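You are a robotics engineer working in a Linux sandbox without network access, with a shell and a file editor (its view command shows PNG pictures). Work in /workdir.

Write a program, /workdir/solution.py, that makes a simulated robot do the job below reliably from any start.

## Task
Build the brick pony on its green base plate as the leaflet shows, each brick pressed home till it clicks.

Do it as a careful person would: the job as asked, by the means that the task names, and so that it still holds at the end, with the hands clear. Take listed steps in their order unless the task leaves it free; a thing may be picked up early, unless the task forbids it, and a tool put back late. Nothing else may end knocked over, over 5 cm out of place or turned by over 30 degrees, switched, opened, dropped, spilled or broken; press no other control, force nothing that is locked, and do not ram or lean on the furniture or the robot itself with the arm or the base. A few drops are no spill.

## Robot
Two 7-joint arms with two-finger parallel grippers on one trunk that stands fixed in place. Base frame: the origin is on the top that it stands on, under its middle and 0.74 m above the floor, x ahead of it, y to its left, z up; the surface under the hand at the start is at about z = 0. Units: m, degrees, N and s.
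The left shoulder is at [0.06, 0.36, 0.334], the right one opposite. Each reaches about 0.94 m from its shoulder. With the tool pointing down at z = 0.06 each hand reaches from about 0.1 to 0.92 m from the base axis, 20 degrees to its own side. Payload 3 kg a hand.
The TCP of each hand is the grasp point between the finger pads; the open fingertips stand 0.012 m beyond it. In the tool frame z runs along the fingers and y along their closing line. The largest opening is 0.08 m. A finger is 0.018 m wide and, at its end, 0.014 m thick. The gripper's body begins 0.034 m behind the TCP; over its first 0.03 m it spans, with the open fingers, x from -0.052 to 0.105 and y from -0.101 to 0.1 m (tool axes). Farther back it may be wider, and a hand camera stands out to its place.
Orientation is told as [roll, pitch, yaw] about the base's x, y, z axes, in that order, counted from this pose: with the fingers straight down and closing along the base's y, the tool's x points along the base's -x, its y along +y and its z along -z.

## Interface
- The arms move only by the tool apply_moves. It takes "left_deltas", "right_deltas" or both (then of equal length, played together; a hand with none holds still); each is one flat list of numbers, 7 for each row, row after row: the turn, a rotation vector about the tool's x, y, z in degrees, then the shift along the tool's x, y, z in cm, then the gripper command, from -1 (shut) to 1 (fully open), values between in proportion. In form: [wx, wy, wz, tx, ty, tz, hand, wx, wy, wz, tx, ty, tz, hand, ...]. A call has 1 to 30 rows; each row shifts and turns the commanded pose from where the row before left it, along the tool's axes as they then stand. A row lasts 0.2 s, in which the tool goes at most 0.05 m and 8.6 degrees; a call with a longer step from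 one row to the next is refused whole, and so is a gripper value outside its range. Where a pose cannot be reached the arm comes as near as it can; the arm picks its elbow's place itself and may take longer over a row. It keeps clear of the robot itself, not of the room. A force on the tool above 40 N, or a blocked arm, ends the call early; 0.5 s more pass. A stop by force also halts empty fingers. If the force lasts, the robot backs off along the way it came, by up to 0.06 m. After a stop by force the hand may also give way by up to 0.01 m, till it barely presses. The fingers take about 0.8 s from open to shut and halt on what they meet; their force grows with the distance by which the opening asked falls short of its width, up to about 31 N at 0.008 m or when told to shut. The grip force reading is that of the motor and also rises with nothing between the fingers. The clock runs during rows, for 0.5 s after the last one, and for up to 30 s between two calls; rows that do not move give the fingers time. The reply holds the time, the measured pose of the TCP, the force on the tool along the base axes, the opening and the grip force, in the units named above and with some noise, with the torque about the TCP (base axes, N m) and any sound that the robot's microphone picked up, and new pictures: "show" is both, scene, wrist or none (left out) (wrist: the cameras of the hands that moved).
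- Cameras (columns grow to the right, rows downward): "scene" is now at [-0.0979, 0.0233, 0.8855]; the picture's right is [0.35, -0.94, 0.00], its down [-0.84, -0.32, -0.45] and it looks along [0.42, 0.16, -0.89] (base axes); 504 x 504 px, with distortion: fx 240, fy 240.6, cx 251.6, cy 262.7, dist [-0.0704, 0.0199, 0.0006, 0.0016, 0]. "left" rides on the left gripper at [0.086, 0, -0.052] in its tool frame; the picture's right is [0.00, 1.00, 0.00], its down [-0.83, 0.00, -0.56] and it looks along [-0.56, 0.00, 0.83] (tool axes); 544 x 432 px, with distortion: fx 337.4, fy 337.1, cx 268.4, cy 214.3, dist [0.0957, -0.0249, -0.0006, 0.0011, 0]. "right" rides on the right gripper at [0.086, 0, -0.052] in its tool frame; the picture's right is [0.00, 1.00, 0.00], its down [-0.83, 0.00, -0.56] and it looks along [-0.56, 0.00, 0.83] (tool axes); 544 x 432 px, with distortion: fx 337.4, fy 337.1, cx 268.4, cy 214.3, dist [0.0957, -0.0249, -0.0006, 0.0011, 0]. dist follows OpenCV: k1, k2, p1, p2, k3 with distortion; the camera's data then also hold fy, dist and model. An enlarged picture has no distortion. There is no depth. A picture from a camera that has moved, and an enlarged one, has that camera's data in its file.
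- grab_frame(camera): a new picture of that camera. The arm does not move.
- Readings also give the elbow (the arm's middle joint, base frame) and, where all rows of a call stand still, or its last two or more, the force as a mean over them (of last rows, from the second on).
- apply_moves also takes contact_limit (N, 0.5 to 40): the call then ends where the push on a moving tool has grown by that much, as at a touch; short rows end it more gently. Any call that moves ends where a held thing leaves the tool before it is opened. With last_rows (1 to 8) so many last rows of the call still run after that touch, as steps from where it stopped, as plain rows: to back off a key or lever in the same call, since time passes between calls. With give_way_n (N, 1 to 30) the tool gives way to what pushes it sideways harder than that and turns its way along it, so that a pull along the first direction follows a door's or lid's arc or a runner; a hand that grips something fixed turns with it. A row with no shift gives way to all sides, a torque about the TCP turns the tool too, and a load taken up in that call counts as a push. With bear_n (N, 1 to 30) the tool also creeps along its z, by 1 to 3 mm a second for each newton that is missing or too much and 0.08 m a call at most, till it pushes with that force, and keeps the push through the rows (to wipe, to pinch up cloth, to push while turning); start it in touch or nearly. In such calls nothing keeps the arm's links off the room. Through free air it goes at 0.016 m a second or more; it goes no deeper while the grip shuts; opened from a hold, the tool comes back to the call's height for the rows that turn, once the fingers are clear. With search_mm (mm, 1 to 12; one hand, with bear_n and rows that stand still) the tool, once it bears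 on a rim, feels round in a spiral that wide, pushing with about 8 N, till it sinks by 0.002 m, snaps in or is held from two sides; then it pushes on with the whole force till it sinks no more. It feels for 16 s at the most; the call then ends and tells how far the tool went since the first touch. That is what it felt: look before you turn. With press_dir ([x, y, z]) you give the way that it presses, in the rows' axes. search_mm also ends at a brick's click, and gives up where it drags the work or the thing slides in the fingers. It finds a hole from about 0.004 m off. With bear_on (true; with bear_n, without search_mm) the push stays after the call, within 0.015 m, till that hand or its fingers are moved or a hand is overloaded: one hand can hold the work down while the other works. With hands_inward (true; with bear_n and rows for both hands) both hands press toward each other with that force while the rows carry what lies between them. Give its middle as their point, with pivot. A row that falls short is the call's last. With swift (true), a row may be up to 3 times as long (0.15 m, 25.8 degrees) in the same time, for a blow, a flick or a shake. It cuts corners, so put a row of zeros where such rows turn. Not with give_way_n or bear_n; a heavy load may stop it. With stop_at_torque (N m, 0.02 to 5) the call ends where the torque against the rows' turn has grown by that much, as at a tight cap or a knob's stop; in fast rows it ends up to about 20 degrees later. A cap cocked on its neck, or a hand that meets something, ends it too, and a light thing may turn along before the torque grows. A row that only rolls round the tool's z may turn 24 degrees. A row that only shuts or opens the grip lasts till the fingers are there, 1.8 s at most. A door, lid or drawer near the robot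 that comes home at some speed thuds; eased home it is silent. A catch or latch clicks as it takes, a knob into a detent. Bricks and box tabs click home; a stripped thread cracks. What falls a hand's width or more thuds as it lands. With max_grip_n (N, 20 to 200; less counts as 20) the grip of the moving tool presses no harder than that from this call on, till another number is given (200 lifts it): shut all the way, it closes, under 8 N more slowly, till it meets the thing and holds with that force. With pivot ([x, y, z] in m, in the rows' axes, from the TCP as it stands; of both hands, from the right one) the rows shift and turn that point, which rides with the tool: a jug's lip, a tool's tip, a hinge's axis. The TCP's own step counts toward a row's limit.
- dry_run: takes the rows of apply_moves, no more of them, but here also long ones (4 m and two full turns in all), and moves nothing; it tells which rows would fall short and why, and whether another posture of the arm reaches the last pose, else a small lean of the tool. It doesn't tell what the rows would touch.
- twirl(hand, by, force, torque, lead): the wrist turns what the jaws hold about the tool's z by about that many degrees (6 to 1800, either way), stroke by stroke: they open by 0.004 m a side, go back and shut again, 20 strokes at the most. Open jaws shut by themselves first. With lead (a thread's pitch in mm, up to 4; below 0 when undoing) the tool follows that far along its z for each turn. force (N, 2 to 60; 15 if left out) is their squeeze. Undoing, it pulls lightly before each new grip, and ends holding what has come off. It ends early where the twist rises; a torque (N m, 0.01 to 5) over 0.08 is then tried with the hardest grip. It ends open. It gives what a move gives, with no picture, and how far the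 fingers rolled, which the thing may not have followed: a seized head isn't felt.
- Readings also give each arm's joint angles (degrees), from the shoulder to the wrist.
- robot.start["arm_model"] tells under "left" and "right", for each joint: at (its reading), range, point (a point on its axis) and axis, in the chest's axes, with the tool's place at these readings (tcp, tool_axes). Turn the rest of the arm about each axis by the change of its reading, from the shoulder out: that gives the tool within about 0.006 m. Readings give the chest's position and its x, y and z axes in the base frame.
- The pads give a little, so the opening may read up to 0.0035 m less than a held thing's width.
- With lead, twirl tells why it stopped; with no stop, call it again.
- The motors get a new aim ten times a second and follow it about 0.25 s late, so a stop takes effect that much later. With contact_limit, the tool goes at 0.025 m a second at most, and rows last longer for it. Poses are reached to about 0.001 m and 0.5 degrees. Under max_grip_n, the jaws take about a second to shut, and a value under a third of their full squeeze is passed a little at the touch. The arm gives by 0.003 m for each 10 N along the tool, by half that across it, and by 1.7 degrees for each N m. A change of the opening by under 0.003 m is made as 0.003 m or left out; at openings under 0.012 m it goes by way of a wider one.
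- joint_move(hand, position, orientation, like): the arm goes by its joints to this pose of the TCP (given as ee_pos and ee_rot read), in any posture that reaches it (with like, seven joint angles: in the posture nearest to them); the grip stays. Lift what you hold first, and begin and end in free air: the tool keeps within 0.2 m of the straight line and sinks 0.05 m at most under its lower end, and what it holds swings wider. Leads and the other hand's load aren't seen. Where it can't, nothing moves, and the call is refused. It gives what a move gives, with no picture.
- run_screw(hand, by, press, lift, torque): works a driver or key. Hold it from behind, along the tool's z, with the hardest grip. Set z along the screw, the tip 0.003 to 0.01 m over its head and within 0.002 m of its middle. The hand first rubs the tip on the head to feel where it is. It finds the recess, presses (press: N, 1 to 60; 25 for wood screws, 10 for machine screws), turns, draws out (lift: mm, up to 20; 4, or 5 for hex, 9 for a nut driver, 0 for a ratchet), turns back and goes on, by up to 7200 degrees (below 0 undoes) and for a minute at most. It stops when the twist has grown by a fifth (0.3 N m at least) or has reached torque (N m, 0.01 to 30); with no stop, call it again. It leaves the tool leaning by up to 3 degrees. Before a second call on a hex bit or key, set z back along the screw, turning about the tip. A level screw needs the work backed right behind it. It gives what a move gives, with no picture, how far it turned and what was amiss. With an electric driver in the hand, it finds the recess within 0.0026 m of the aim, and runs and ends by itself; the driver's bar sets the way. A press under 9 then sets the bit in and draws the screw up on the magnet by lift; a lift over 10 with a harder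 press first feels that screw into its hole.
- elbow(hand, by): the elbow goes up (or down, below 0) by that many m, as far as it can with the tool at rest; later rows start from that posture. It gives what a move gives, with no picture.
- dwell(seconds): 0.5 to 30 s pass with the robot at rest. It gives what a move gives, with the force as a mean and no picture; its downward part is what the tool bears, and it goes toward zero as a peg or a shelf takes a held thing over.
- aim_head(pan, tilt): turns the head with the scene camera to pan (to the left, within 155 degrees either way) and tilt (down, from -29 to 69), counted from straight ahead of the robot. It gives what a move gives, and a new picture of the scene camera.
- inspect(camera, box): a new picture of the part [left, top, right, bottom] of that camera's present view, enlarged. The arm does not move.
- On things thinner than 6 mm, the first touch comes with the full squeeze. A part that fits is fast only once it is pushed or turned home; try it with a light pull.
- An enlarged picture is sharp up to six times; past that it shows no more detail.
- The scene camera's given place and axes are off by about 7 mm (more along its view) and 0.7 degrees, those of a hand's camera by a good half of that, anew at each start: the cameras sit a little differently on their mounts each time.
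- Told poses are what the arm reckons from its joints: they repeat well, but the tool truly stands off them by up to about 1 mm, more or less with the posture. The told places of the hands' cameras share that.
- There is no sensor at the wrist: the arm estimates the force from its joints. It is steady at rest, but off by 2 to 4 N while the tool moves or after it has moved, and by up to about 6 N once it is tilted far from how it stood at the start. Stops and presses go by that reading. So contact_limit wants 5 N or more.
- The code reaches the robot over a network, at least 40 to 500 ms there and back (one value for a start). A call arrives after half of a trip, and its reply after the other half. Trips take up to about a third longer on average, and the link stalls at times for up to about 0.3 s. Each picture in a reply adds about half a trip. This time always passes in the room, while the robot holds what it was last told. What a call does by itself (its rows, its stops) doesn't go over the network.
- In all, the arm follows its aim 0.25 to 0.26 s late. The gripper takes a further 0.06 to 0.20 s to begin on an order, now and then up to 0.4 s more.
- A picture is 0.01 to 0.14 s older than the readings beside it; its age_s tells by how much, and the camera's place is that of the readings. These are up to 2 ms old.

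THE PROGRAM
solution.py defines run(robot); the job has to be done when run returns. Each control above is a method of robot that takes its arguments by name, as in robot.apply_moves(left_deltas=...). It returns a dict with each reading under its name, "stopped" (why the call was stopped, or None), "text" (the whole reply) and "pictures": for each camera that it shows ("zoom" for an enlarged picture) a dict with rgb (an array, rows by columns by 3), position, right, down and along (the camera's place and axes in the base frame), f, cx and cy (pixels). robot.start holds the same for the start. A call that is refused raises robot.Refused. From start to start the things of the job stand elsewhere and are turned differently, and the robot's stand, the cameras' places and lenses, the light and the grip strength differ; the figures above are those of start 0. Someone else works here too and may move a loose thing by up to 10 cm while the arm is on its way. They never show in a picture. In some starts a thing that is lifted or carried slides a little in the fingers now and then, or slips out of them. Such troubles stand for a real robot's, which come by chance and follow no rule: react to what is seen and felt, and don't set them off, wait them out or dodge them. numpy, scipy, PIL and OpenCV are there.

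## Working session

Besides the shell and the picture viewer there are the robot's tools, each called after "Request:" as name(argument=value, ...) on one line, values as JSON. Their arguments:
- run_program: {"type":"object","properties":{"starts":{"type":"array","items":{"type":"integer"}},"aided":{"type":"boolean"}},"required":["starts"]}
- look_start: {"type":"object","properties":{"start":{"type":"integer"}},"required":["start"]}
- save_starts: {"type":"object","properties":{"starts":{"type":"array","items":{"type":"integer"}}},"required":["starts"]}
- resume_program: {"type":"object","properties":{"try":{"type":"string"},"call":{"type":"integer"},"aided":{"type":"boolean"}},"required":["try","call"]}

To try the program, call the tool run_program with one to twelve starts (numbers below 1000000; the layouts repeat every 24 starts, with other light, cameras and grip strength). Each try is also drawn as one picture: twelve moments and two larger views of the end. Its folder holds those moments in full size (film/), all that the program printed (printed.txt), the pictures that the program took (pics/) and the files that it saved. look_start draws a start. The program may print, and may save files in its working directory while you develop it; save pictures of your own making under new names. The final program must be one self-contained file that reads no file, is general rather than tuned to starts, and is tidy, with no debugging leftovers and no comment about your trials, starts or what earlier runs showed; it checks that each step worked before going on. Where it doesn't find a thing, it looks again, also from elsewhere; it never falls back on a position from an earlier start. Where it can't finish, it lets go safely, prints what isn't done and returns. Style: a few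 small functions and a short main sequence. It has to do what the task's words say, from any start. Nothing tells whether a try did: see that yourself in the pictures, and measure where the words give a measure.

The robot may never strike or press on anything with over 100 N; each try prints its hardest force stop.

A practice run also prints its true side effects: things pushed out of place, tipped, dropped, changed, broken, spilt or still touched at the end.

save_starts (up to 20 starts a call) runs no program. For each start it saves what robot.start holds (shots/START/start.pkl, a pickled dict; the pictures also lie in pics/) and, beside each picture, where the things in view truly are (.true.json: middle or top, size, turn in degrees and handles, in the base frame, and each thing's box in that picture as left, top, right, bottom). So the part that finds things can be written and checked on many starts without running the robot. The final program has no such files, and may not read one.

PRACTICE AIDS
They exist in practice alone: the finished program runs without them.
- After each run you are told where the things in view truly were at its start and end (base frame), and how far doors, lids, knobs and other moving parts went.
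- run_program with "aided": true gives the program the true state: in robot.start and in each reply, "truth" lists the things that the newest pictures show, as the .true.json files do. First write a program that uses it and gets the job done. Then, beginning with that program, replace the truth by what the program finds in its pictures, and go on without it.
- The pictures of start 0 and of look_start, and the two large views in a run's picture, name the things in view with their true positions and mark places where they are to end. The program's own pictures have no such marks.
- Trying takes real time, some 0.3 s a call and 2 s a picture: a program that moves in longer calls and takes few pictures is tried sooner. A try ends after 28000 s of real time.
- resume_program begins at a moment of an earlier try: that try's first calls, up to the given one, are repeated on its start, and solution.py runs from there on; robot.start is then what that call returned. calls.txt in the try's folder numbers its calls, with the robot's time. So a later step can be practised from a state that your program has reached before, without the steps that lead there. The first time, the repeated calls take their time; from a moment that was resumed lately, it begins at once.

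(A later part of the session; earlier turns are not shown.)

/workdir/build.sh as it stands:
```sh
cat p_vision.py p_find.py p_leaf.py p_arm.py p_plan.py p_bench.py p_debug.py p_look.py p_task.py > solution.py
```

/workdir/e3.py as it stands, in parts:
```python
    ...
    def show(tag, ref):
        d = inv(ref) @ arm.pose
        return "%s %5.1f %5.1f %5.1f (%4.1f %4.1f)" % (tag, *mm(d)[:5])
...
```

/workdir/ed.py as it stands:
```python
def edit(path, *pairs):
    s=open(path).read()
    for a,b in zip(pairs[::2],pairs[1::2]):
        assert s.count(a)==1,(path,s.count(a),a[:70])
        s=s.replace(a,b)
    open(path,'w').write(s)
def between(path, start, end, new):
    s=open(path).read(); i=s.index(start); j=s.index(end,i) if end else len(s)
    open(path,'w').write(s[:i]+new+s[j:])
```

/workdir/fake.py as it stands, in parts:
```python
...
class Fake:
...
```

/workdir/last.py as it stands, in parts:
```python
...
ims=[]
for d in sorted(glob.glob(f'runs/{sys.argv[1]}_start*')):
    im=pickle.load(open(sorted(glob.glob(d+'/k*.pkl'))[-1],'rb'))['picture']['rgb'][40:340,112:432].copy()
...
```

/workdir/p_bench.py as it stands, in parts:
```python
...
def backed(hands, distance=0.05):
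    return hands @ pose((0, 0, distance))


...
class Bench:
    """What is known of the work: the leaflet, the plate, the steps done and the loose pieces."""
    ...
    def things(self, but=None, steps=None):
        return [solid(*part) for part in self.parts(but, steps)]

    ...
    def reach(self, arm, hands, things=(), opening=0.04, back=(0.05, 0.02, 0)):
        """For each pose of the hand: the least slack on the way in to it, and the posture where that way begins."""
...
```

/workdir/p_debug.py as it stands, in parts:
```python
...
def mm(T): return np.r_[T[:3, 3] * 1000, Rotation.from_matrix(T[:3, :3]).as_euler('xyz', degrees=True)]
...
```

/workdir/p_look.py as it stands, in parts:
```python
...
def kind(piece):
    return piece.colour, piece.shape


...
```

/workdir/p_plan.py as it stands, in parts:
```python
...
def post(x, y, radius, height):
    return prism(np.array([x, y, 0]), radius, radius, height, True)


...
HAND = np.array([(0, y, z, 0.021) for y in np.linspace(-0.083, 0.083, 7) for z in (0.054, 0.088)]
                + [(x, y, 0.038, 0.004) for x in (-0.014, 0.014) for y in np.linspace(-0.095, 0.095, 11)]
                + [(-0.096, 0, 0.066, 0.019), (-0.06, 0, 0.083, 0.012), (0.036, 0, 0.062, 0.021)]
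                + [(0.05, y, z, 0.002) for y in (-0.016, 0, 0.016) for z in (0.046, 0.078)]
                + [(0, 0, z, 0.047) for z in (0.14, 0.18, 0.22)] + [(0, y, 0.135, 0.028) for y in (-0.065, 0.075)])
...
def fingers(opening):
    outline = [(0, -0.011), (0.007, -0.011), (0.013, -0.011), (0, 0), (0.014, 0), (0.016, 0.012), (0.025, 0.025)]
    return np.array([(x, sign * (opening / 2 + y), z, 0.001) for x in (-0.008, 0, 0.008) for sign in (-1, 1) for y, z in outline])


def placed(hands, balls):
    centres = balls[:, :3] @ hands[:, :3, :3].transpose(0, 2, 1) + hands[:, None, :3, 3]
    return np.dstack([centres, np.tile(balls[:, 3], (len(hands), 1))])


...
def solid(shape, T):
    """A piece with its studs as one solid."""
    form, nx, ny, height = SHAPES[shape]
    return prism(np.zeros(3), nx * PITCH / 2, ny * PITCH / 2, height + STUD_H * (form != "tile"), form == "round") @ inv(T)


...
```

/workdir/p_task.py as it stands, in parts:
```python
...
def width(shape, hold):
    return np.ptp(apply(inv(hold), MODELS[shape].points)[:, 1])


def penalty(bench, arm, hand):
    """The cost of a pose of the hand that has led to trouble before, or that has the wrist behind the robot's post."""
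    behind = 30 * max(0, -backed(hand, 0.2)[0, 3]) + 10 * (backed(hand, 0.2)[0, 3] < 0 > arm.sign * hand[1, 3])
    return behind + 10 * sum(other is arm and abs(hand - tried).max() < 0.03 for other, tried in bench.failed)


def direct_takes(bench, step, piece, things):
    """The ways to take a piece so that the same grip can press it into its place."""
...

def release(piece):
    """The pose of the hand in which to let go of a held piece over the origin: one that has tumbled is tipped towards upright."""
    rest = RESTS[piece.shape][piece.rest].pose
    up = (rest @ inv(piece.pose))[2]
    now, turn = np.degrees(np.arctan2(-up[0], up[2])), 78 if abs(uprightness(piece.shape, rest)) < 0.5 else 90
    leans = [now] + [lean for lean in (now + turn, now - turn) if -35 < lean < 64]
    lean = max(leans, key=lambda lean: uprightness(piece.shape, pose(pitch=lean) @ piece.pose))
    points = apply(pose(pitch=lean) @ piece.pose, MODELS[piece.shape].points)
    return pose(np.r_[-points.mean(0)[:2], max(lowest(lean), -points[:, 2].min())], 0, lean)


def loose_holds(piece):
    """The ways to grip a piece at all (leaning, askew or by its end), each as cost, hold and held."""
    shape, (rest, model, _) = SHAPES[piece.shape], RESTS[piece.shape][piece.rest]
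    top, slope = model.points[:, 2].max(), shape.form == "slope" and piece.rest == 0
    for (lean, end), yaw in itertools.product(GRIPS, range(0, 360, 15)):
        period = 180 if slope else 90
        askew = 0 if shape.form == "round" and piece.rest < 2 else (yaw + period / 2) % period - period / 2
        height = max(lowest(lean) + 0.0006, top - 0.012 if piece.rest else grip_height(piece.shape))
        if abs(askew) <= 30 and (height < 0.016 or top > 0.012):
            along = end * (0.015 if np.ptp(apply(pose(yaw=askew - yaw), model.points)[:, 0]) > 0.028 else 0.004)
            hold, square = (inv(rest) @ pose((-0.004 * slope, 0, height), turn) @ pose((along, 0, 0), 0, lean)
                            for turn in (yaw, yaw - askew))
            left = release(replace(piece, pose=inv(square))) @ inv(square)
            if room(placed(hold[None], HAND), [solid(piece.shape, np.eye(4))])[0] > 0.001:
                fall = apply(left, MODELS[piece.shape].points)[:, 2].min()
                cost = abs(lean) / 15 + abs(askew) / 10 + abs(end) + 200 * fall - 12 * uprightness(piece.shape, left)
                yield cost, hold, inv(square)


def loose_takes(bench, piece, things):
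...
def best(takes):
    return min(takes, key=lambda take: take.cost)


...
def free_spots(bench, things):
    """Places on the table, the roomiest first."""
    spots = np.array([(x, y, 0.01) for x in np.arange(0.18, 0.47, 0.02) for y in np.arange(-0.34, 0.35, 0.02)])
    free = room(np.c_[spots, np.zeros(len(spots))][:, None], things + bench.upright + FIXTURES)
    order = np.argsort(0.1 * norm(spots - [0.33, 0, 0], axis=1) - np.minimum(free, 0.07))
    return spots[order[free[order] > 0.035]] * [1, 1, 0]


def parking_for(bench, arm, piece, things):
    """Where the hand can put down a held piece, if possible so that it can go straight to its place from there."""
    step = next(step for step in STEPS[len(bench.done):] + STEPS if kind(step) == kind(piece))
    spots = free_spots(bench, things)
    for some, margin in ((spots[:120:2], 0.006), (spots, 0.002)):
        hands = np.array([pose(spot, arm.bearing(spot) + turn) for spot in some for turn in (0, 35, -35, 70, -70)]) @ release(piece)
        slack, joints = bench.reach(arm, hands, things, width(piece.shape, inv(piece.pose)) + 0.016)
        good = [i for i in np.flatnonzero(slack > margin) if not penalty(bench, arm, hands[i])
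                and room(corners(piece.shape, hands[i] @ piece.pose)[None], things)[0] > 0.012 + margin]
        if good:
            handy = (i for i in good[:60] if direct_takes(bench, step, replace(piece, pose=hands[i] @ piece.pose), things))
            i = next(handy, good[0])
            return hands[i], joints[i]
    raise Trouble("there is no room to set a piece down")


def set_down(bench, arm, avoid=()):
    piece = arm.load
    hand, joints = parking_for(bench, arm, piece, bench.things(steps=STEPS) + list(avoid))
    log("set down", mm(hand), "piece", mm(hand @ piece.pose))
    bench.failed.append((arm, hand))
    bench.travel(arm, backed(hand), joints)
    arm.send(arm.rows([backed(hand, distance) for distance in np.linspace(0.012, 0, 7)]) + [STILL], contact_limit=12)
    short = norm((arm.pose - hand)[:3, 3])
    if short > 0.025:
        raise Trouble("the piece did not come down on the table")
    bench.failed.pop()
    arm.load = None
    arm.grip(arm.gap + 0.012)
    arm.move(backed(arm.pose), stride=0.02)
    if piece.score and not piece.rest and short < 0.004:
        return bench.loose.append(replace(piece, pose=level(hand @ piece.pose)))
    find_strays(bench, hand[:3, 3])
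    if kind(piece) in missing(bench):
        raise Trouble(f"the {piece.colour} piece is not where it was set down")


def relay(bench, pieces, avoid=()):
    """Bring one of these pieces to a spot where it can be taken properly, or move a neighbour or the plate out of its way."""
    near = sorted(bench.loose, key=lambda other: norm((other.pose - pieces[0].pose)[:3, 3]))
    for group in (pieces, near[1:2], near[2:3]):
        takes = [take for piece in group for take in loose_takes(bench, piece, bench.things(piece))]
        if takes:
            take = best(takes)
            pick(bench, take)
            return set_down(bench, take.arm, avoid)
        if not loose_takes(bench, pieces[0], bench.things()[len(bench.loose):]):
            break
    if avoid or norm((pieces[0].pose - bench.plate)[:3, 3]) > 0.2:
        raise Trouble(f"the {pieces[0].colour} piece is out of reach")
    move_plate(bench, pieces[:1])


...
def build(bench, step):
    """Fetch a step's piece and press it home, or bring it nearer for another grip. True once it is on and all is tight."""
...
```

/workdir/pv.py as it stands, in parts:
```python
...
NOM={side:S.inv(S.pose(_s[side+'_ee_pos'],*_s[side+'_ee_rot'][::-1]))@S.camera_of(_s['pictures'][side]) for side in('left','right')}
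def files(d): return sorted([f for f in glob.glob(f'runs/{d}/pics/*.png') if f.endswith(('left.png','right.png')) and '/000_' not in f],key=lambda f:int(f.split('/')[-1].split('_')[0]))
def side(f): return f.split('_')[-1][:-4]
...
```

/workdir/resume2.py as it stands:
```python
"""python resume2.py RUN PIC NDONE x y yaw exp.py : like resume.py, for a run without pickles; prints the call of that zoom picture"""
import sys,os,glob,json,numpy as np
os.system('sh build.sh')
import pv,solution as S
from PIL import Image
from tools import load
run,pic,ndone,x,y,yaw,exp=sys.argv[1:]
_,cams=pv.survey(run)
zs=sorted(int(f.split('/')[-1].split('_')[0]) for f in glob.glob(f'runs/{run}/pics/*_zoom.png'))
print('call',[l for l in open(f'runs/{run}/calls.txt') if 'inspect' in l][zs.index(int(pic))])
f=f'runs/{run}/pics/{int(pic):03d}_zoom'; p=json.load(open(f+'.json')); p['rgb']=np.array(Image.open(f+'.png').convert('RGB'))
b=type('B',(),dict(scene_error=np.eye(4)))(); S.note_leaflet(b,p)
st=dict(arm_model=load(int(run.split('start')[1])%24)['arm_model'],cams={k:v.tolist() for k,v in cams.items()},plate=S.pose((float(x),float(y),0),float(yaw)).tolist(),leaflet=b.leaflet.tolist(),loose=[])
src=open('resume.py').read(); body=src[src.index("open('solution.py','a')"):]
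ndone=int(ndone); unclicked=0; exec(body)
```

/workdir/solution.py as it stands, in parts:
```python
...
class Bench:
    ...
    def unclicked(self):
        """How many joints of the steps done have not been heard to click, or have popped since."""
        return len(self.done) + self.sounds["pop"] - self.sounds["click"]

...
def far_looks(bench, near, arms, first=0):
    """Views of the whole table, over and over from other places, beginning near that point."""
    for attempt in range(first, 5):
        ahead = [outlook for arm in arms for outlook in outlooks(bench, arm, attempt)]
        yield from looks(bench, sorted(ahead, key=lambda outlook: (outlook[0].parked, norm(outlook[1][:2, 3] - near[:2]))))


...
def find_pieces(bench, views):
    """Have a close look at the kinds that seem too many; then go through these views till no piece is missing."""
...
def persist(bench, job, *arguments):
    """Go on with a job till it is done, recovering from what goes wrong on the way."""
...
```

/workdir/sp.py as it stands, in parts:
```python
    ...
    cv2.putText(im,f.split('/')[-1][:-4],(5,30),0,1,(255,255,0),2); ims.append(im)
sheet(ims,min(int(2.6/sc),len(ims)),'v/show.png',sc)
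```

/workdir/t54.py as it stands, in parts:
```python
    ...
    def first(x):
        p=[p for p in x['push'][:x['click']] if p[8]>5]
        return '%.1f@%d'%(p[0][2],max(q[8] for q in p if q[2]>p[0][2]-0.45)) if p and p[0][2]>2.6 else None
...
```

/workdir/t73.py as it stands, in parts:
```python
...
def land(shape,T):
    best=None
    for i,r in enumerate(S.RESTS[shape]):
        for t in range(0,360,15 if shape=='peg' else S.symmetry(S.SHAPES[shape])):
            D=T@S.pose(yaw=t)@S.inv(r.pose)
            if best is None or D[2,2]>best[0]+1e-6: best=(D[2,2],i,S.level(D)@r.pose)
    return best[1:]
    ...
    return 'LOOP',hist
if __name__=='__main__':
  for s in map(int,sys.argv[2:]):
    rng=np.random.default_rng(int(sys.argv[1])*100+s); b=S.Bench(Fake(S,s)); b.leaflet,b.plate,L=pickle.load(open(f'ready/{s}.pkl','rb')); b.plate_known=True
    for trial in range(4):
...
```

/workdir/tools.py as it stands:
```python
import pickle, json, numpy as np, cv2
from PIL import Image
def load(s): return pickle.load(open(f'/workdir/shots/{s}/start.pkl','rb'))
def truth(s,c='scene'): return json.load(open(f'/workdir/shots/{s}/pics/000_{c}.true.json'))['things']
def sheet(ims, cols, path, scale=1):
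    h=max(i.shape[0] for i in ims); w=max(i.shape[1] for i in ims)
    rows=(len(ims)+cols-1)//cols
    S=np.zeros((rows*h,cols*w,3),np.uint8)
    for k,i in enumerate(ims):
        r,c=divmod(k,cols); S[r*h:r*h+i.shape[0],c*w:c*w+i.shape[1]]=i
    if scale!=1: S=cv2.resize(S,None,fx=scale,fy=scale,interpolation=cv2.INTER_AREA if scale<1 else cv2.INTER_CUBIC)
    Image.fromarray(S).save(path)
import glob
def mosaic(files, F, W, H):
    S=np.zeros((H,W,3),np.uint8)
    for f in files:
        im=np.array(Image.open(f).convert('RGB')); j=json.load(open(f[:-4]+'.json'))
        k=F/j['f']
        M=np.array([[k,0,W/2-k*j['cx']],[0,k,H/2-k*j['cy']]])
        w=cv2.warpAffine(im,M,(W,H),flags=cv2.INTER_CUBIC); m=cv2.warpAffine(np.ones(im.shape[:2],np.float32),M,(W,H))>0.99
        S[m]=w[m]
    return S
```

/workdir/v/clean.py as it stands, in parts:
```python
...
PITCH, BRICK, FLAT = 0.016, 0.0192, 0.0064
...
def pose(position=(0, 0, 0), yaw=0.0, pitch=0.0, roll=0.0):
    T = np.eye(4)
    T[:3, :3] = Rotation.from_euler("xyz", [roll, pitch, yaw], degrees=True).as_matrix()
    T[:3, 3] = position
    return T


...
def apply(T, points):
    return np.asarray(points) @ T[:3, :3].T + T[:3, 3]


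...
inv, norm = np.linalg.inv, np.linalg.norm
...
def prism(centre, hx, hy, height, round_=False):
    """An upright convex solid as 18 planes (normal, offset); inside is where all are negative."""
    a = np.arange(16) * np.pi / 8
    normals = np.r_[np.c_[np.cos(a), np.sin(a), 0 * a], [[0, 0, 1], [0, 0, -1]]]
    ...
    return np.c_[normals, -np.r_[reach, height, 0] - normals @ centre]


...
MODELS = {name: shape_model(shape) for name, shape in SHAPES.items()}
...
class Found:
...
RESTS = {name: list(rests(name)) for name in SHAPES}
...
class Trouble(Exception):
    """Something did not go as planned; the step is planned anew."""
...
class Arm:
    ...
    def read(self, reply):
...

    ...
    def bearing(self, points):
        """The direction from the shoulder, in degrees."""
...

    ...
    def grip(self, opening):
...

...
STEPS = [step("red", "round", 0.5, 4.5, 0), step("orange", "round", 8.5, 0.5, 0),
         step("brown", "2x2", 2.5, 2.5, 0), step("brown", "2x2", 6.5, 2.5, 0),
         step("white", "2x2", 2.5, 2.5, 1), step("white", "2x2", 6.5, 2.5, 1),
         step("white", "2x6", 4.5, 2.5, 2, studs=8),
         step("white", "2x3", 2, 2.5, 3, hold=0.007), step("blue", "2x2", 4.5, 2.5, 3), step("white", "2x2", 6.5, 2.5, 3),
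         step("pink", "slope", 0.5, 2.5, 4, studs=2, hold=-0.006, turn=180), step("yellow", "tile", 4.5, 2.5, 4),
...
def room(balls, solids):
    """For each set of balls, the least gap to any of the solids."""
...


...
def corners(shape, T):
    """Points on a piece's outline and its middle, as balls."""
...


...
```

```bash
cd /workdir && export OMP_NUM_THREADS=1 && cat ed.py && cat > e32.py <<'EOF'
from ed import *
s=open('p_task.py').read()
a=s.index('def parking_for('); b=s.index('def set_down(')
s=s[:a]+'''def handy(bench, piece, things):
    """Whether a piece can go straight to its place from where it lies or, if it has tumbled, can be tipped from there."""
    if piece.rest:
        return any(tips(replace(piece, pose=take.held)) for take in loose_takes(bench, piece, things))
    step = next(step for step in STEPS[len(bench.done):] + STEPS if kind(step) == kind(piece))
    return bool(direct_takes(bench, step, piece, things))


def releases(bench, arm, piece, things, tip):
    """The poses and postures in which the hand has room to let go of a held piece, the best first."""
    spots = free_spots(bench, things)
    for some, turns, margin in ((spots[:120:2], (0, 35, -35, 70, -70), 0.006), (spots, range(-100, 101, 20), 0.002)):
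        hands = np.array([pose(spot, arm.bearing(spot) + turn) for spot in some for turn in turns]) @ release(piece, tip)
        slack, joints = bench.reach(arm, hands, things, width(piece.shape, inv(piece.pose)) + 0.016)
        ways = [(hands[i], joints[i]) for i in np.flatnonzero(slack > margin) if not penalty(bench, arm, hands[i])
                and room(corners(piece.shape, hands[i] @ piece.pose)[None], things)[0] > 0.012 + margin]
        if ways:
            break
    return ways


def parking_for(bench, arm, piece, things):
    """Where to let go of a held piece: so that it tips towards upright or, failing that, lies handy for the next grip."""
    ways = releases(bench, arm, piece, things, True) if tips(piece) else []
    if ways:
        return ways[0]
    ways = releases(bench, arm, piece, things, False)
    if not ways:
        raise Trouble("there is no room to set a piece down")
    good = (way for way in ways[:40] + ways[40::8][:30] if handy(bench, replace(piece, pose=way[0] @ piece.pose), things))
    return next(good, ways[bench.dice.integers(len(ways))])


'''+s[b:]
open('p_task.py','w').write(s)
edit('p_task.py','def release(piece):','def release(piece, tip=True):','if -35 < lean < 64]','if tip and -35 < lean < 64]',
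'def loose_holds(piece):','def tips(piece):\n    return not np.allclose(release(piece), release(piece, False))\n\n\ndef loose_holds(piece):')
EOF
PYTHONPATH=. python e32.py && sh build.sh && cat > t76.py <<'EOF'
# offline: real build/relay loop on tumbled pieces. python t76.py seed layouts...
from t73 import *
hist=[]
def pick(b,take):
    take.arm.load=S.replace(take.piece,pose=take.held); b.loose.remove(take.piece)
def set_down(b,arm,avoid=()):
    p=arm.load; t0=time.time(); H,j=S.parking_for(b,arm,p,b.things(steps=S.STEPS)+list(avoid)); r,T=land(p.shape,H@p.pose)
    b.loose.append(S.replace(p,pose=T,rest=r)); arm.load=None; hist.append('%s%s:%d>%d(%.2f,%.2f)%ds'%(arm.side[0],p.shape,p.rest,r,*T[:2,3],time.time()-t0))
    if len(hist)>8: raise KeyError
def slide(b,arm,hand,j,shift): b.plate=S.pose(shift)@b.plate; hist.append('slide')
def seat(b,arm,step): b.done=b.done+[step]; arm.load=None; b.sounds['click']=len(b.done)
S.pick,S.set_down,S.slide_plate,S.mount=pick,set_down,slide,seat
S.note_leaflet=lambda *a:None; S.scene_picture=lambda b:None
def case(seed,s,trial):
    rng=np.random.default_rng([seed,s,trial]); b=S.Bench(Fake(S,s)); b.leaflet,b.plate,L=pickle.load(open(f'ready/{s}.pkl','rb')); b.plate_known=True
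    n=int(rng.integers(0,20)); step=S.STEPS[n]; b.done=S.STEPS[:n]; b.sounds['click']=n; b.loose=[S.Found(*p) for p in L]; at=b.plate
    for st in S.STEPS[:n+1]:
        for p in b.loose:
            if S.kind(p)==S.kind(st): b.loose.remove(p); at=p.pose; break
    for p in b.loose:
        if S.kind(p)==S.kind(step): p.score=10
    r=int(rng.integers(1,len(S.RESTS[step.shape])))
    while True:
        u=rng.random(); xy=u*at[:2,3]+(1-u)*b.plate[:2,3]+rng.normal(0,0.04,2)
        T=S.pose((*xy,0),rng.uniform(0,360))@S.RESTS[step.shape][r].pose; pc=S.Found(step.colour,step.shape,T,50,r)
        if S.room(np.insert(S.apply(T,S.MODELS[step.shape].points),3,0,1)[None],b.things()+b.upright+S.FIXTURES)[0]>0.001: break
    b.loose.append(pc); return b,step,pc
if __name__=='__main__':
  for s in map(int,sys.argv[2:]):
    for trial in range(6):
        b,step,pc=case(int(sys.argv[1]),s,trial); hist.clear(); n=len(b.done); t0=time.time(); at=pc.pose[:2,3].round(2)
        try:
            while not S.build(b,step): pass
            res='ok'
        except S.Trouble as e: res=str(e)
        except KeyError: res='LOOP'
        print(s,trial,'step',n,step.shape,pc.rest,at,res,'%ds'%(time.time()-t0),*hist,flush=True)
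EOF
(timeout 570 python t76.py 0 $(seq 0 2 23) > a.txt 2>&1 &  timeout 570 python t76.py 0 $(seq 1 2 23) > b.txt 2>&1; wait); cat a.txt b.txt | grep -c ' ok '; cat a.txt b.txt | grep -v ' ok ' | cut -c1-250; cat a.txt b.txt | awk 'NF>13' | cut -c1-220
```

```text
def edit(path, *pairs):
    s=open(path).read()
    for a,b in zip(pairs[::2],pairs[1::2]):
        assert s.count(a)==1,(path,s.count(a),a[:70])
        s=s.replace(a,b)
    open(path,'w').write(s)
def between(path, start, end, new):
    s=open(path).read(); i=s.index(start); j=s.index(end,i) if end else len(s)
    open(path,'w').write(s[:i]+new+s[j:])
143
5 2 step 6 2x6 1 [ 0.23 -0.23] LOOP 46s lplate:0>0(0.42,-0.10)0s l2x2:0>0(0.32,0.14)0s rslope:0>0(0.34,-0.16)0s lslope:0>0(0.34,-0.16)0s lslope:0>0(0.34,-0.16)0s lslope:0>0(0.34,-0.16)0s lslope:0>0(0.34,-0.16)0s lslope:0>0(0.34,-0.16)0s lslope:0>0(0.
0 1 step 17 plate 1 [ 0.36 -0.08] ok 6s lplate:1>2(0.34,-0.09)0s rplate:2>2(0.34,-0.08)1s rplate:2>0(0.34,-0.08)0s
4 5 step 2 2x2 1 [ 0.29 -0.  ] ok 4s r2x2:1>2(0.20,-0.05)0s l2x2:2>0(0.20,0.12)0s
6 2 step 16 slope 1 [0.27 0.  ] ok 28s lslope:1>5(0.34,-0.02)0s lslope:5>5(0.35,-0.01)11s lslope:5>5(0.33,-0.01)11s lslope:5>0(0.34,-0.03)0s
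10 2 step 6 2x6 3 [ 0.29 -0.05] ok 6s l2x6:3>2(0.24,-0.00)0s l2x6:2>2(0.35,-0.05)2s l2x6:2>0(0.22,-0.00)0s
12 0 step 18 peg 1 [0.36 0.26] ok 25s lpeg:1>1(0.32,0.00)13s lpeg:1>2(0.33,-0.01)0s lpeg:2>2(0.31,0.00)6s lpeg:2>0(0.32,-0.00)0s
12 1 step 11 tile 1 [ 0.08 -0.07] ok 8s ltile:1>2(0.36,-0.04)0s ltile:2>2(0.36,-0.04)3s rtile:2>0(0.36,-0.04)0s
16 1 step 10 slope 4 [ 0.4 -0. ] ok 22s lslope:4>4(0.27,0.04)17s lslope:4>0(0.24,0.06)1s
20 2 step 9 2x2 1 [0.13 0.27] ok 14s r2x2:1>2(0.36,-0.15)0s l2x2:2>2(0.35,-0.13)3s l2x2:2>0(0.34,0.30)0s l2x2:0>0(0.36,-0.14)1s
22 3 step 8 2x2 1 [ 0.42 -0.1 ] ok 5s r2x2:1>2(0.31,-0.17)0s l2x2:2>0(0.28,-0.10)0s
5 1 step 11 tile 1 [ 0.33 -0.56] ok 7s rtile:1>2(0.22,0.12)0s rtile:2>2(0.42,-0.10)2s ltile:2>0(0.42,-0.10)0s
5 2 step 6 2x6 1 [ 0.23 -0.23] LOOP 46s lplate:0>0(0.42,-0.10)0s l2x2:0>0(0.32,0.14)0s rslope:0>0(0.34,-0.16)0s lslope:0>0(0.34,-0.16)0s lslope:0>0(0.34,-0.16)0s lslope:0>0(0.34,-0.16)0s lslope:0>0(0.34,-0.16)0s lslope:0
9 3 step 9 2x2 1 [ 0.4 -0.1] ok 8s l2x2:1>2(0.29,0.00)0s l2x2:2>2(0.33,0.00)3s l2x2:2>0(0.34,0.02)0s
9 4 step 12 2x2 1 [ 0.11 -0.14] ok 10s l2x2:1>1(0.34,0.02)2s l2x2:1>2(0.29,0.00)0s l2x2:2>2(0.33,0.00)3s l2x2:2>0(0.34,0.02)0s
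11 1 step 1 round 1 [ 0.23 -0.1 ] ok 6s lround:1>5(0.24,0.26)0s rround:5>5(0.45,0.13)1s rround:5>0(0.20,0.12)0s
19 0 step 7 2x3 1 [ 0.47 -0.  ] ok 5s l2x3:1>2(0.42,-0.04)0s l2x3:2>0(0.40,0.02)0s
```

```bash
cd /workdir && export OMP_NUM_THREADS=1 && PYTHONPATH=. python - <<'EOF'
from ed import *
edit('p_task.py','''    for group in (pieces, near[1:2], near[2:3]):
''','''    around = [prism(pieces[0].pose[:3, 3] * [1, 1, 0], 0.13, 0.13, FLAT, True)]
    for group, keep_free in ((pieces, []), (near[1:2], around), (near[2:3], around)):
''','return set_down(bench, take.arm, avoid)','return set_down(bench, take.arm, [*avoid, *keep_free])')
EOF
sh build.sh; python t76.py 0 5 | cut -c1-250 | sed -n 3p
(for k in 1 2 3; do python t76.py $k $(seq 0 2 23); done > a.txt 2>&1 &  for k in 1 2 3; do python t76.py $k $(seq 1 2 23); done > b.txt 2>&1; wait); cat a.txt b.txt | grep -c ' ok '; cat a.txt b.txt | grep -v ' ok ' | cut -c1-300
```

```text
5 2 step 6 2x6 1 [ 0.23 -0.23] LOOP 71s lplate:0>0(0.42,-0.10)0s l2x2:0>0(0.32,0.14)0s rslope:0>0(0.22,0.18)1s l2x2:0>0(0.46,-0.18)0s lplate:0>0(0.42,-0.10)0s lplate:0>0(0.42,-0.10)1s lplate:0>0(0.42,-0.10)0s lplate:0>0(0.42,-0.10)1s lplate:0>0(0.42,
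Still running in the background as job /tmp/bash_jobs.1000/6149e970810c (pid 10947).
```

```bash
cd /workdir && cat a.txt b.txt | grep -c ' ok '; cat a.txt b.txt | grep -v ' ok ' | cut -c1-300; grep -n "^HAND\|^def fingers\|^def placed\|^def room\|^def arm_balls" -A7 p_plan.py | head -80
```

```text
363
14 4 step 18 peg 1 [0.06 0.  ] the white piece is out of reach 2s
20 3 step 10 slope 3 [0.11 0.27] the pink piece is out of reach 2s
7 1 step 10 slope 2 [ 0.23 -0.09] LOOP 57s lslope:2>2(0.37,0.06)4s lslope:2>2(0.37,0.06)4s lslope:2>2(0.37,0.06)4s lslope:2>2(0.37,0.06)4s lslope:2>2(0.37,0.06)4s lslope:2>2(0.37,0.06)4s lslope:2>2(0.37,0.06)4s lslope:2>2(0.37,0.06)4s lslope:2>2(0.37,0.06)4s
19 4 step 19 peg 1 [0.12 0.27] the white piece is out of reach 1s
43:HAND = np.array([(0, y, z, 0.021) for y in np.linspace(-0.083, 0.083, 7) for z in (0.054, 0.088)]
44-                + [(x, y, 0.038, 0.004) for x in (-0.014, 0.014) for y in np.linspace(-0.095, 0.095, 11)]
45-                + [(-0.096, 0, 0.066, 0.019), (-0.06, 0, 0.083, 0.012), (0.036, 0, 0.062, 0.021)]
46-                + [(0.05, y, z, 0.002) for y in (-0.016, 0, 0.016) for z in (0.046, 0.078)]
47-                + [(0, 0, z, 0.047) for z in (0.14, 0.18, 0.22)] + [(0, y, 0.135, 0.028) for y in (-0.065, 0.075)])
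48-FIXTURES = [post(0, 0, 0.05, 0.05), post(0, 0, 0.042, 0.13), post(0, 0, 0.022, 1.0)] + [
49-    solid for y in (-0.36, 0.36) for solid in (post(0.06, y, 0.06, 0.39), post(0.06, y, 0.072, 0.05),
50-                                               prism(np.array([-0.02, y, 0]), 0.075, 0.075, 0.1),
--
58:def fingers(opening):
59-    outline = [(0, -0.011), (0.007, -0.011), (0.013, -0.011), (0, 0), (0.014, 0), (0.016, 0.012), (0.025, 0.025)]
60-    return np.array([(x, sign * (opening / 2 + y), z, 0.001) for x in (-0.008, 0, 0.008) for sign in (-1, 1) for y, z in outline])
61-
62-
63:def placed(hands, balls):
64-    centres = balls[:, :3] @ hands[:, :3, :3].transpose(0, 2, 1) + hands[:, None, :3, 3]
65-    return np.dstack([centres, np.tile(balls[:, 3], (len(hands), 1))])
66-
67-
68:def room(balls, solids):
69-    """For each set of balls, the least gap to any of the solids."""
70-    gaps = np.ones(balls.shape[:2])
71-    for planes in solids:
72-        gaps = np.minimum(gaps, (balls[..., :3] @ planes[:, :3].T + planes[:, 3]).max(2) - balls[..., 3])
73-    return gaps.min(1)
74-
75-
--
81:def arm_balls(chain, joints):
82-    """Balls that cover the arm, from the shoulder (the first three) to the hand."""
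83-    hands, points, axes = chain.forward(joints)
84-    shoulder, elbow, wrist = points[:, 1], points[:, 3], points[:, 5]
85-    centres = [shoulder + t * axes[:, 1] for t in (-0.065, 0, 0.065)] + [elbow + t * axes[:, 3] for t in (-0.055, 0.055)]
86-    centres += [shoulder + t * (points[:, 2] - shoulder) for t in (0.35, 0.7)]
87-    centres += [wrist + t * axes[:, 4] * np.sign(((elbow - wrist) * axes[:, 4]).sum(1))[:, None] for t in (0.3, 0.22, 0.14, 0.07)]
88-    centres += [wrist, wrist + 0.065 * axes[:, 5], wrist - 0.065 * axes[:, 5]]
```

```bash
cd /workdir && export OMP_NUM_THREADS=1 && kill -- -$(cat /tmp/bash_jobs.1000/6149e970810c/pid) 2>/dev/null; cat a.txt b.txt | grep -v ' ok ' | cut -c1-100; grep -n "def post" -A3 p_plan.py; PYTHONPATH=. python - <<'EOF'
from ed import *
edit('p_task.py','''        return any(tips(replace(piece, pose=take.held)) for take in loose_takes(bench, piece, things))
''','''        takes = loose_takes(bench, piece, things)
        return bool(takes) and tips(replace(piece, pose=best(takes).held))
''')
between('p_task.py','def relay(','    if avoid or norm(','''def obstacles(bench, piece):
    """For some of the best grips on a piece: the loose pieces that are in their way, and the room that they need."""
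    for take in sorted(loose_takes(bench, piece, bench.things()[len(bench.loose):]), key=lambda take: take.cost)[:40:5]:
        hands = np.array([backed(take.pose @ take.hold, distance) for distance in (0, 0.02, 0.05)])
        balls = placed(hands, np.r_[HAND, fingers(take.opening)])
        touched = [other for other in bench.loose if room(balls, [solid(other.shape, other.pose)]).min() < 0.005]
        yield [other for other in touched if other is not piece], [post(*hands[-1, :2, 3], 0.14, FLAT)]


def relay(bench, pieces, avoid=()):
    """Bring one of these pieces to a spot where it can be taken properly, or move a neighbour or the plate out of its way."""
    for group, keep_free in itertools.chain([(pieces, [])], obstacles(bench, pieces[0])):
        takes = [take for piece in group for take in loose_takes(bench, piece, bench.things(piece))]
        if takes:
            take = best(takes)
            pick(bench, take)
            return set_down(bench, take.arm, [*avoid, *keep_free])
''')
EOF
sh build.sh; python t76.py 0 5 | cut -c1-250 | sed -n 3p;  for k in 1 2 3; do python t76.py $k 7 | sed -n 2p | cut -c1-250; done
```

```text
14 4 step 18 peg 1 [0.06 0.  ] the white piece is out of reach 2s
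20 3 step 10 slope 3 [0.11 0.27] the pink piece is out of reach 2s
7 1 step 10 slope 2 [ 0.23 -0.09] LOOP 57s lslope:2>2(0.37,0.06)4s lslope:2>2(0.37,0.06)4s lslope:2>
19 4 step 19 peg 1 [0.12 0.27] the white piece is out of reach 1s
38:def post(x, y, radius, height):
39-    return prism(np.array([x, y, 0]), radius, radius, height, True)
40-
41-
5 2 step 6 2x6 1 [ 0.23 -0.23] the white piece is out of reach 37s lplate:0>0(0.32,0.14)0s slide
7 1 step 12 2x2 2 [ 0.06 -0.11] ok 19s l2x2:2>2(0.42,0.11)15s r2x2:2>0(0.36,0.06)0s
7 1 step 10 slope 2 [ 0.23 -0.09] ok 8s lslope:2>2(0.37,0.05)4s rslope:2>0(0.20,0.10)0s
7 1 step 3 2x2 1 [0.33 0.03] ok 9s l2x2:1>1(0.34,0.16)2s l2x2:1>2(0.35,0.17)0s r2x2:2>0(0.30,0.18)0s
```

```bash
cd /workdir && export OMP_NUM_THREADS=1 && cat > t77.py <<'EOF'
from t76 import *
b,step,pc=case(0,5,2); print(S.mm(pc.pose),S.mm(b.plate))
tk=sorted(S.loose_takes(b,pc,b.things()[len(b.loose):]),key=lambda t:t.cost); print(len(tk))
for t in tk[:40]: print('%.1f'%t.cost,t.arm.side,S.mm(t.pose@t.hold),t.opening)
for g,_ in S.obstacles(b,pc): print([(o.shape,S.mm(o.pose)[:2],len(S.loose_takes(b,o,b.things(o)))) for o in g])
EOF
python t77.py | cut -c1-200
```

```text
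[ 228.89 -226.74   23.3   180.      0.    175.41] [257.37 -30.73  -0.     0.     0.   116.17]
49
-2.1 left [ 228.89 -226.74   15.42    0.    -28.    175.41] 0.05
-1.6 left [ 236.37 -227.34   15.42    0.    -28.    175.41] 0.05
-0.3 left [ 228.89 -226.74   19.38    0.     56.     -4.59] 0.05
-0.3 right [ 228.89 -226.74   19.38    0.     56.     -4.59] 0.05
0.2 left [ 236.37 -227.34   19.38    0.     56.     -4.59] 0.05
0.2 right [ 236.37 -227.34   19.38    0.     56.     -4.59] 0.05
0.3 right [ 236.37 -227.34   15.42    0.    -28.    175.41] 0.05
0.4 left [ 228.89 -226.74   15.42    0.    -28.   -169.59] 0.07
0.5 right [ 228.89 -226.74   15.42    0.    -28.    175.41] 0.05
0.7 left [ 243.84 -227.94   19.38    0.     56.     -4.59] 0.05
0.7 right [ 243.84 -227.94   19.38    0.     56.     -4.59] 0.05
1.2 left [ 228.89 -226.74   15.42    0.    -28.    160.41] 0.07
1.2 right [ 236.27 -225.39   15.42    0.    -28.   -169.59] 0.07
1.2 left [ 236.27 -225.39   15.42    0.    -28.   -169.59] 0.07
1.2 left [ 235.96 -229.26   15.42    0.    -28.    160.41] 0.07
1.3 right [ 228.89 -226.74   15.42    0.    -28.   -169.59] 0.07
1.7 left [ 235.96 -229.26   19.38   -0.     56.    -19.59] 0.07
1.7 right [ 235.96 -229.26   19.38   -0.     56.    -19.59] 0.07
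2.2 left [ 243.02 -231.77   19.38   -0.     56.    -19.59] 0.07
2.2 right [ 243.02 -231.77   19.38   -0.     56.    -19.59] 0.07
3.0 right [ 235.96 -229.26   15.42    0.    -28.    160.41] 0.07
9.9 left [ 228.89 -226.74   15.42    0.     28.     -4.59] 0.05
10.2 left [ 228.89 -226.74   12.6     0.      0.    175.41] 0.05
10.2 left [ 228.89 -226.74   12.6     0.      0.     -4.59] 0.05
10.6 left [ 228.89 -226.74   14.52   -0.     15.     -4.59] 0.05
10.7 left [ 228.89 -226.74   14.52    0.     15.     10.41] 0.07
11.6 left [ 236.37 -227.34   15.41    0.     46.     -4.59] 0.05
11.6 right [ 236.37 -227.34   15.41    0.     46.     -4.59] 0.05
11.7 left [ 228.89 -226.74   12.6     0.      0.    160.41] 0.07
11.7 left [ 228.89 -226.74   12.6     0.      0.    -19.59] 0.07
11.7 left [ 228.89 -226.74   12.6     0.      0.     10.41] 0.07
11.7 left [ 228.89 -226.74   12.6     0.      0.   -169.59] 0.07
12.1 left [ 243.84 -227.94   15.41    0.     46.     -4.59] 0.05
12.1 right [ 243.84 -227.94   15.41    0.     46.     -4.59] 0.05
12.4 left [ 243.84 -227.94   15.15   -0.     51.     -4.59] 0.05
12.4 right [ 243.84 -227.94   15.15   -0.     51.     -4.59] 0.05
12.4 left [ 228.89 -226.74   15.42   -0.     28.     10.41] 0.07
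12.5 right [ 228.89 -226.74   15.42    0.     28.     -4.59] 0.05
13.1 left [ 235.96 -229.26   15.41   -0.     46.    -19.59] 0.07
13.1 right [ 235.96 -229.26   15.41   -0.     46.    -19.59] 0.07
[('slope', array([ 223.22, -265.52]), 0)]
[('plate', array([ 350.24, -196.36]), 192), ('slope', array([ 223.22, -265.52]), 0)]
[('plate', array([ 350.24, -196.36]), 192), ('slope', array([ 223.22, -265.52]), 0)]
[('plate', array([ 350.24, -196.36]), 192), ('slope', array([ 223.22, -265.52]), 0)]
[('slope', array([ 223.22, -265.52]), 0)]
[('slope', array([ 223.22, -265.52]), 0)]
[('slope', array([ 223.22, -265.52]), 0)]
[('slope', array([ 223.22, -265.52]), 0)]
```

```bash
cd /workdir && export OMP_NUM_THREADS=1 && ( (python t76.py 4 $(seq 0 2 23); python t14.py $(seq 0 2 23)) > a.txt 2>&1 &  (python t76.py 4 $(seq 1 2 23); python t14.py $(seq 1 2 23)) > b.txt 2>&1; wait); cat a.txt b.txt | grep -c ' ok '; cat a.txt b.txt | grep -v -e ' ok ' -e fly -e imbal | cut -c1-200
```

```text
Still running in the background as job /tmp/bash_jobs.1000/4cb9fa217399 (pid 11375).
```

```bash
cd /workdir; cat a.txt b.txt | grep -c ' ok '; cat a.txt b.txt | grep -v -e ' ok ' -e fly -e imbal | cut -c1-200
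```

```text
144
0 relays 7 ['slide right [ 0.19 -0.18  0.  ] at [ -0. -40.  27.   0.  38. -45.] after 3', 'cleared 0'] sim 413 124s
2 relays 6 ['cleared 0'] sim 343 49s
4 relays 9 ['slide left [0.08 0.04 0.  ] at [ 0.  0. 24.  0.  0. 15.] after 1', 'cleared 0'] sim 422 105s
     TROUBLE the left hand did not get to its place: None
6 relays 12 ['cleared 0'] sim 644 90s
     TROUBLE the left hand did not get to its place: None
     TROUBLE the left hand did not get to its place: None
     TROUBLE the left hand did not get to its place: None
8 relays 12 ['cleared 0'] sim 621 102s
10 relays 7 ['slide left [ 0.02  0.12 -0.  ] at [-0.  0. 25.  0.  0. 60.] after 0', 'cleared 0'] sim 415 84s
12 relays 11 ['slide right [ 0.13 -0.17  0.  ] at [ -0. -40.  27.   0.  38. -90.] after 3', 'cleared 0'] sim 552 152s
1 relays 7 ['cleared 0'] sim 463 82s
3 relays 8 ['cleared 0'] sim 409 82s
5 relays 7 ['cleared 0'] sim 412 59s
7 relays 11 ['slide left [0.02 0.17 0.  ] at [30.  0. 24.  0.  0. 30.] after 1', 'cleared 0'] sim 515 131s
9 relays 6 ['cleared 0'] sim 449 61s
11 relays 6 ['slide right [ 0.04 -0.16 -0.  ] at [   0.   -0.   25.    0.    0. -120.] after 0', 'cleared 0'] sim 436 87s
13 relays 8 ['cleared 0'] sim 402 64s
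```

```bash
cd /workdir && cat > ends.py <<'EOF'
"""python ends.py NNN : the last hand picture of each start of a run"""
import sys,glob,numpy as np,cv2
from PIL import Image
from tools import sheet
ims=[]
for d in sorted(glob.glob(f'runs/{sys.argv[1]}_start*'),key=lambda d:int(d.split('start')[1])):
    f=max([f for f in glob.glob(d+'/pics/*.png') if f.endswith(('left.png','right.png'))],key=lambda f:int(f.split('/')[-1].split('_')[0]))
    im=np.array(Image.open(f).convert('RGB')); im=np.clip(im*(130/np.median(im)),0,255).astype(np.uint8); cv2.putText(im,d.split('start')[1],(5,30),0,1,(255,255,0),2); ims.append(im)
sheet(ims,4,'v/show.png',0.72)
EOF
python ends.py 044
```

```text
(no output)
```

View /workdir/v/show.png

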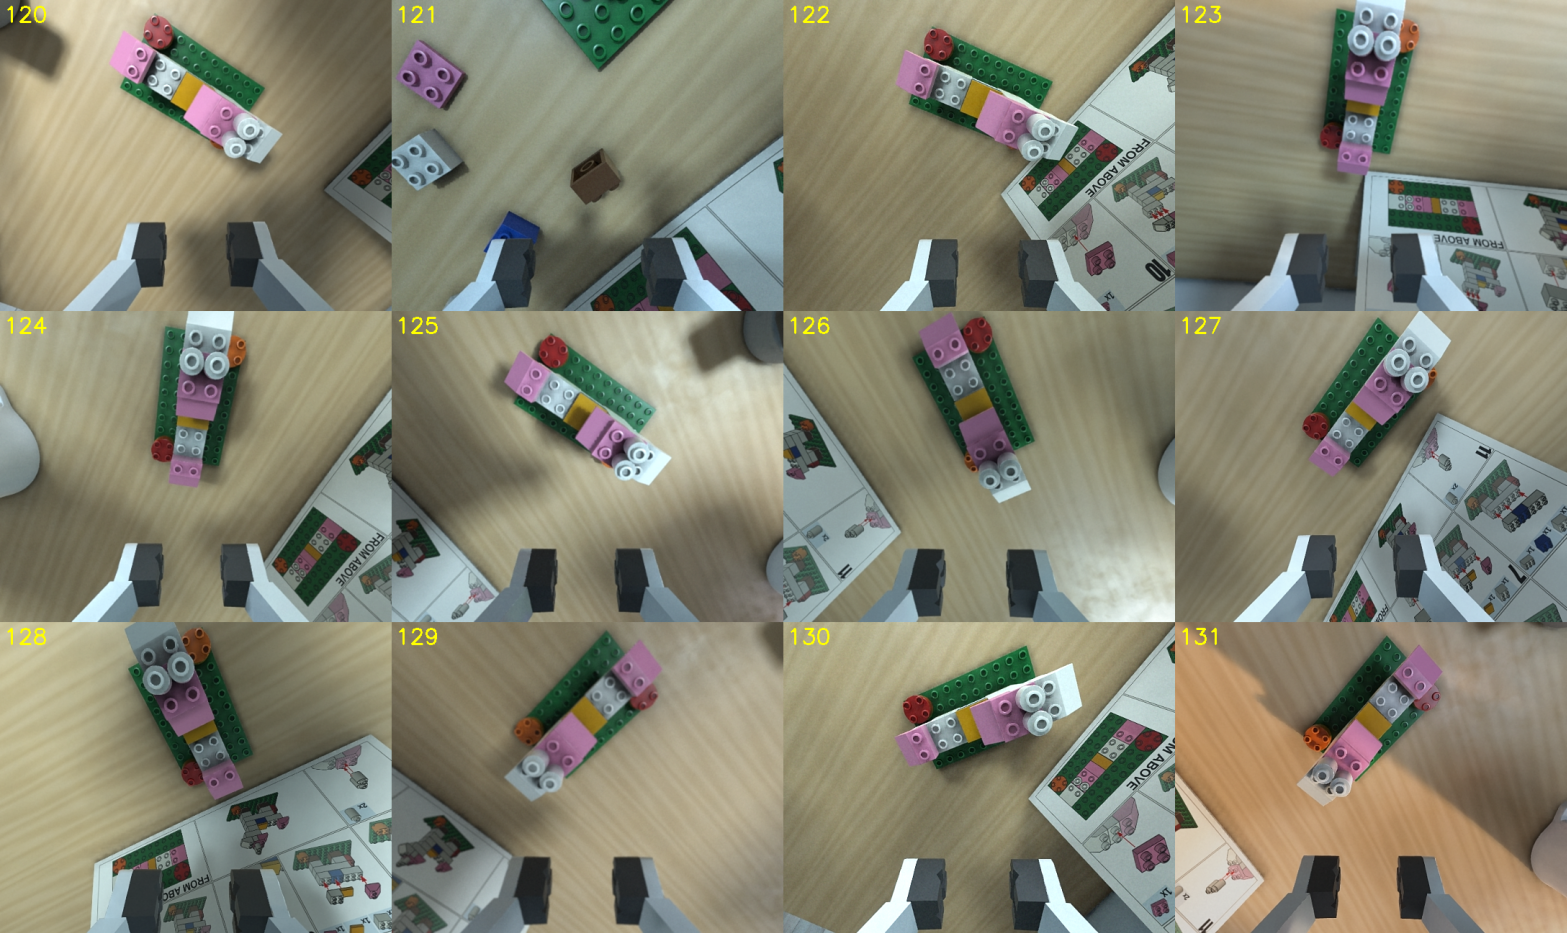

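```bash
cd /workdir && export OMP_NUM_THREADS=1; cat a.txt b.txt | grep relays | wc -l; cat a.txt b.txt | grep FAILED; cat > x8.py <<'EOF'
def experiment(bench):
    bench.upset.add(("brown", "2x2"))
    find_pieces(bench, far_looks(bench, bench.plate[:3, 3], bench.arms))
    for step in STEPS[len(bench.done):][:2]:
        persist(bench, build, step)
    print("done", len(bench.done), bench.unclicked(), "." * 2400)
EOF
python resume2.py 044_start121 518 3 0.26 0.152 79 x8.py 2>&1 | tail -3; python - <<'EOF'
import solution as S
print([(s.colour,S.apply(S.pose((.26,.152,0),79),s.slot[:3,3]).round(3)) for s in S.STEPS[:4]])
EOF
```

```text
24
call 470 1175.3 s inspect

[('red', array([0.22, 0.1 , 0.01])), ('orange', array([0.3 , 0.21, 0.01])), ('brown', array([0.25, 0.12, 0.01])), ('brown', array([0.27, 0.18, 0.01]))]
```

Request:
resume_program(try="044_start121", call=470)

```text
start 121: the program ran to its end; ended at 1606 s after 210 calls; force stops 0; side effects: none; picture: runs/045_start121/film.png
truly, at the start (base frame, m): green base plate middle [0.304, 0.082, 0.005], turned 78.0 degrees; red round brick middle [0.427, -0.011, 0.012], turned -46.0 degrees; brown two-by-two brick middle [0.114, 0.131, 0.012], turned 125.0 degrees; brown two-by-two brick middle [0.367, 0.257, 0.012], turned 109.0 degrees; white two-by-two brick middle [0.226, -0.065, 0.012], turned -22.0 degrees; white two-by-two brick middle [0.392, -0.07, 0.012], turned -147.0 degrees; white two-by-six brick middle [0.188, -0.213, 0.012], turned 134.0 degrees; white two-by-three brick middle [0.176, 0.222, 0.012], turned -5.0 degrees; blue two-by-two brick middle [0.316, -0.091, 0.012], turned 92.0 degrees; white two-by-two brick middle [0.488, 0.474, 0.012], turned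 -16.0 degrees; pink two-by-two sloped brick middle [0.173, 0.293, 0.012], turned -25.0 degrees; yellow two-by-two building tile middle [0.422, -0.29, 0.003], turned 141.0 degrees; white two-by-two brick middle [0.284, 0.375, 0.012], turned -35.0 degrees; white two-by-three brick middle [0.497, 0.381, 0.012], turned -157.0 degrees; pink two-by-two sloped brick middle [0.404, 0.34, 0.012], turned 65.0 degrees; white one-by-two brick middle [0.236, 0.268, 0.012], turned 167.0 degrees
truly, at the end (base frame, m): green base plate middle [0.257, 0.153, 0.005], turned 77.0 degrees; orange round brick middle [0.302, 0.209, 0.018], turned -103.0 degrees; red round brick middle [0.212, 0.098, 0.018], turned -12.0 degrees; brown two-by-two brick middle [0.25, 0.122, 0.018], turned 168.0 degrees; brown two-by-two brick middle [0.264, 0.185, 0.018], turned -12.0 degrees; white two-by-two brick middle [0.25, 0.122, 0.037], turned -13.0 degrees; white two-by-two brick middle [0.325, -0.184, 0.012], turned 149.0 degrees; white two-by-six brick middle [0.188, -0.213, 0.012], turned 134.0 degrees; white two-by-three brick middle [0.176, 0.222, 0.012], turned -5.0 degrees; blue two-by-two brick middle [0.316, -0.091, 0.012], turned 92.0 degrees; white two-by-two brick middle [0.488, 0.474, 0.012], turned -16.0 degrees; pink two-by-two sloped brick middle [0.173, 0.293, 0.012], turned -25.0 degrees; yellow two-by-two building tile middle [0.422, -0.29, 0.003], turned 141.0 degrees; white two-by-two brick middle [0.284, 0.375, 0.012], turned -35.0 degrees; white two-by-three brick middle [0.497, 0.381, 0.012], turned -157.0 degrees; pink two-by-two sloped brick middle [0.404, 0.34, 0.012], turned 65.0 degrees
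ush [ 0.47 -0.48  0.11 -0.05  0.03  0.03] [-0.7 -1.6 10.5]
[46 1603] seen 0 [0.  2.2 6.3]
done 5 0 .............................................................................................................................................................................................................................................................................................................................................................................................................................................................................................................................................................................................................................................................................................................................................................................................................................................................................................................................................................................................................................................................................................................................................................................................................................................................................................................................................................................................................................................................................................................................................................................................................................................................................................................................................................................................................................................................................................................................................................................................................................................................................................................................................................................................................................................................................................................................................................................................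...................................................................................................
```

```bash
cd /workdir && grep -e "===" -e pick -e "set down" -e TROUBLE -e told -e "^done" -e "found brown" runs/045_start121/printed.txt | cut -c1-170
```

```text
[12 1250]   found brown 2x2 2 [325.75   2.87  15.8  163.26 -90.     0.  ] 15
[34 1417] === step 3 brown 2x2
[34 1417] pick brown 2x2 2 left [336.36   1.03  19.6   -0.    -0.   -16.71] hold [  3.8    0.    11.65 180.   -90.     0.  ]
[35 1437] set down [277.22   1.21  20.1    0.     0.   -23.55] piece [266.42   5.92  15.8  156.45 -90.     0.  ]
[36 1460]   found brown 2x2 2 [264.74   4.56  15.8  156.7  -90.     0.  ] 26
[37 1466] === step 3 brown 2x2
[37 1466] pick brown 2x2 2 left [275.97   0.27  19.6    0.   -28.   141.18] hold [  3.8    0.    11.65 -29.72  58.52 -25.96]
[38 1488] set down [ 337.04   16.53   15.1     0.     50.   -130.51] piece [ 338.     17.66    3.29    0.    -12.   -130.51]
[39 1512]   found brown 2x2 0 [336.68  20.45  -0.    -0.    -0.    50.4 ] 56
[40 1519] === step 3 brown 2x2
[40 1519] pick brown 2x2 0 right [336.76  21.12  18.     0.    -0.   -39.61] hold [ 0.  0. 18.  0.  0.  0.]
[43 1573] told ['heard: click']
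[43 1578] === step 4 white 2x2
[43 1578] pick white 2x2 0 right [224.57 -64.62  18.    -0.     0.    68.09] hold [ 0.  0. 18.  0.  0.  0.]
[46 1602] told ['heard: click']
done 5 0 .................................................................................................................................................................
```

```bash
cd /workdir && export OMP_NUM_THREADS=1; sh build.sh; python clean.py; grep -c -e DBG -e "log(\"" -e experiment solution.py
```

```text
undefined []
unused []
unused attrs set()
1765 lines; longest 132 ; over 140: 0
0
```

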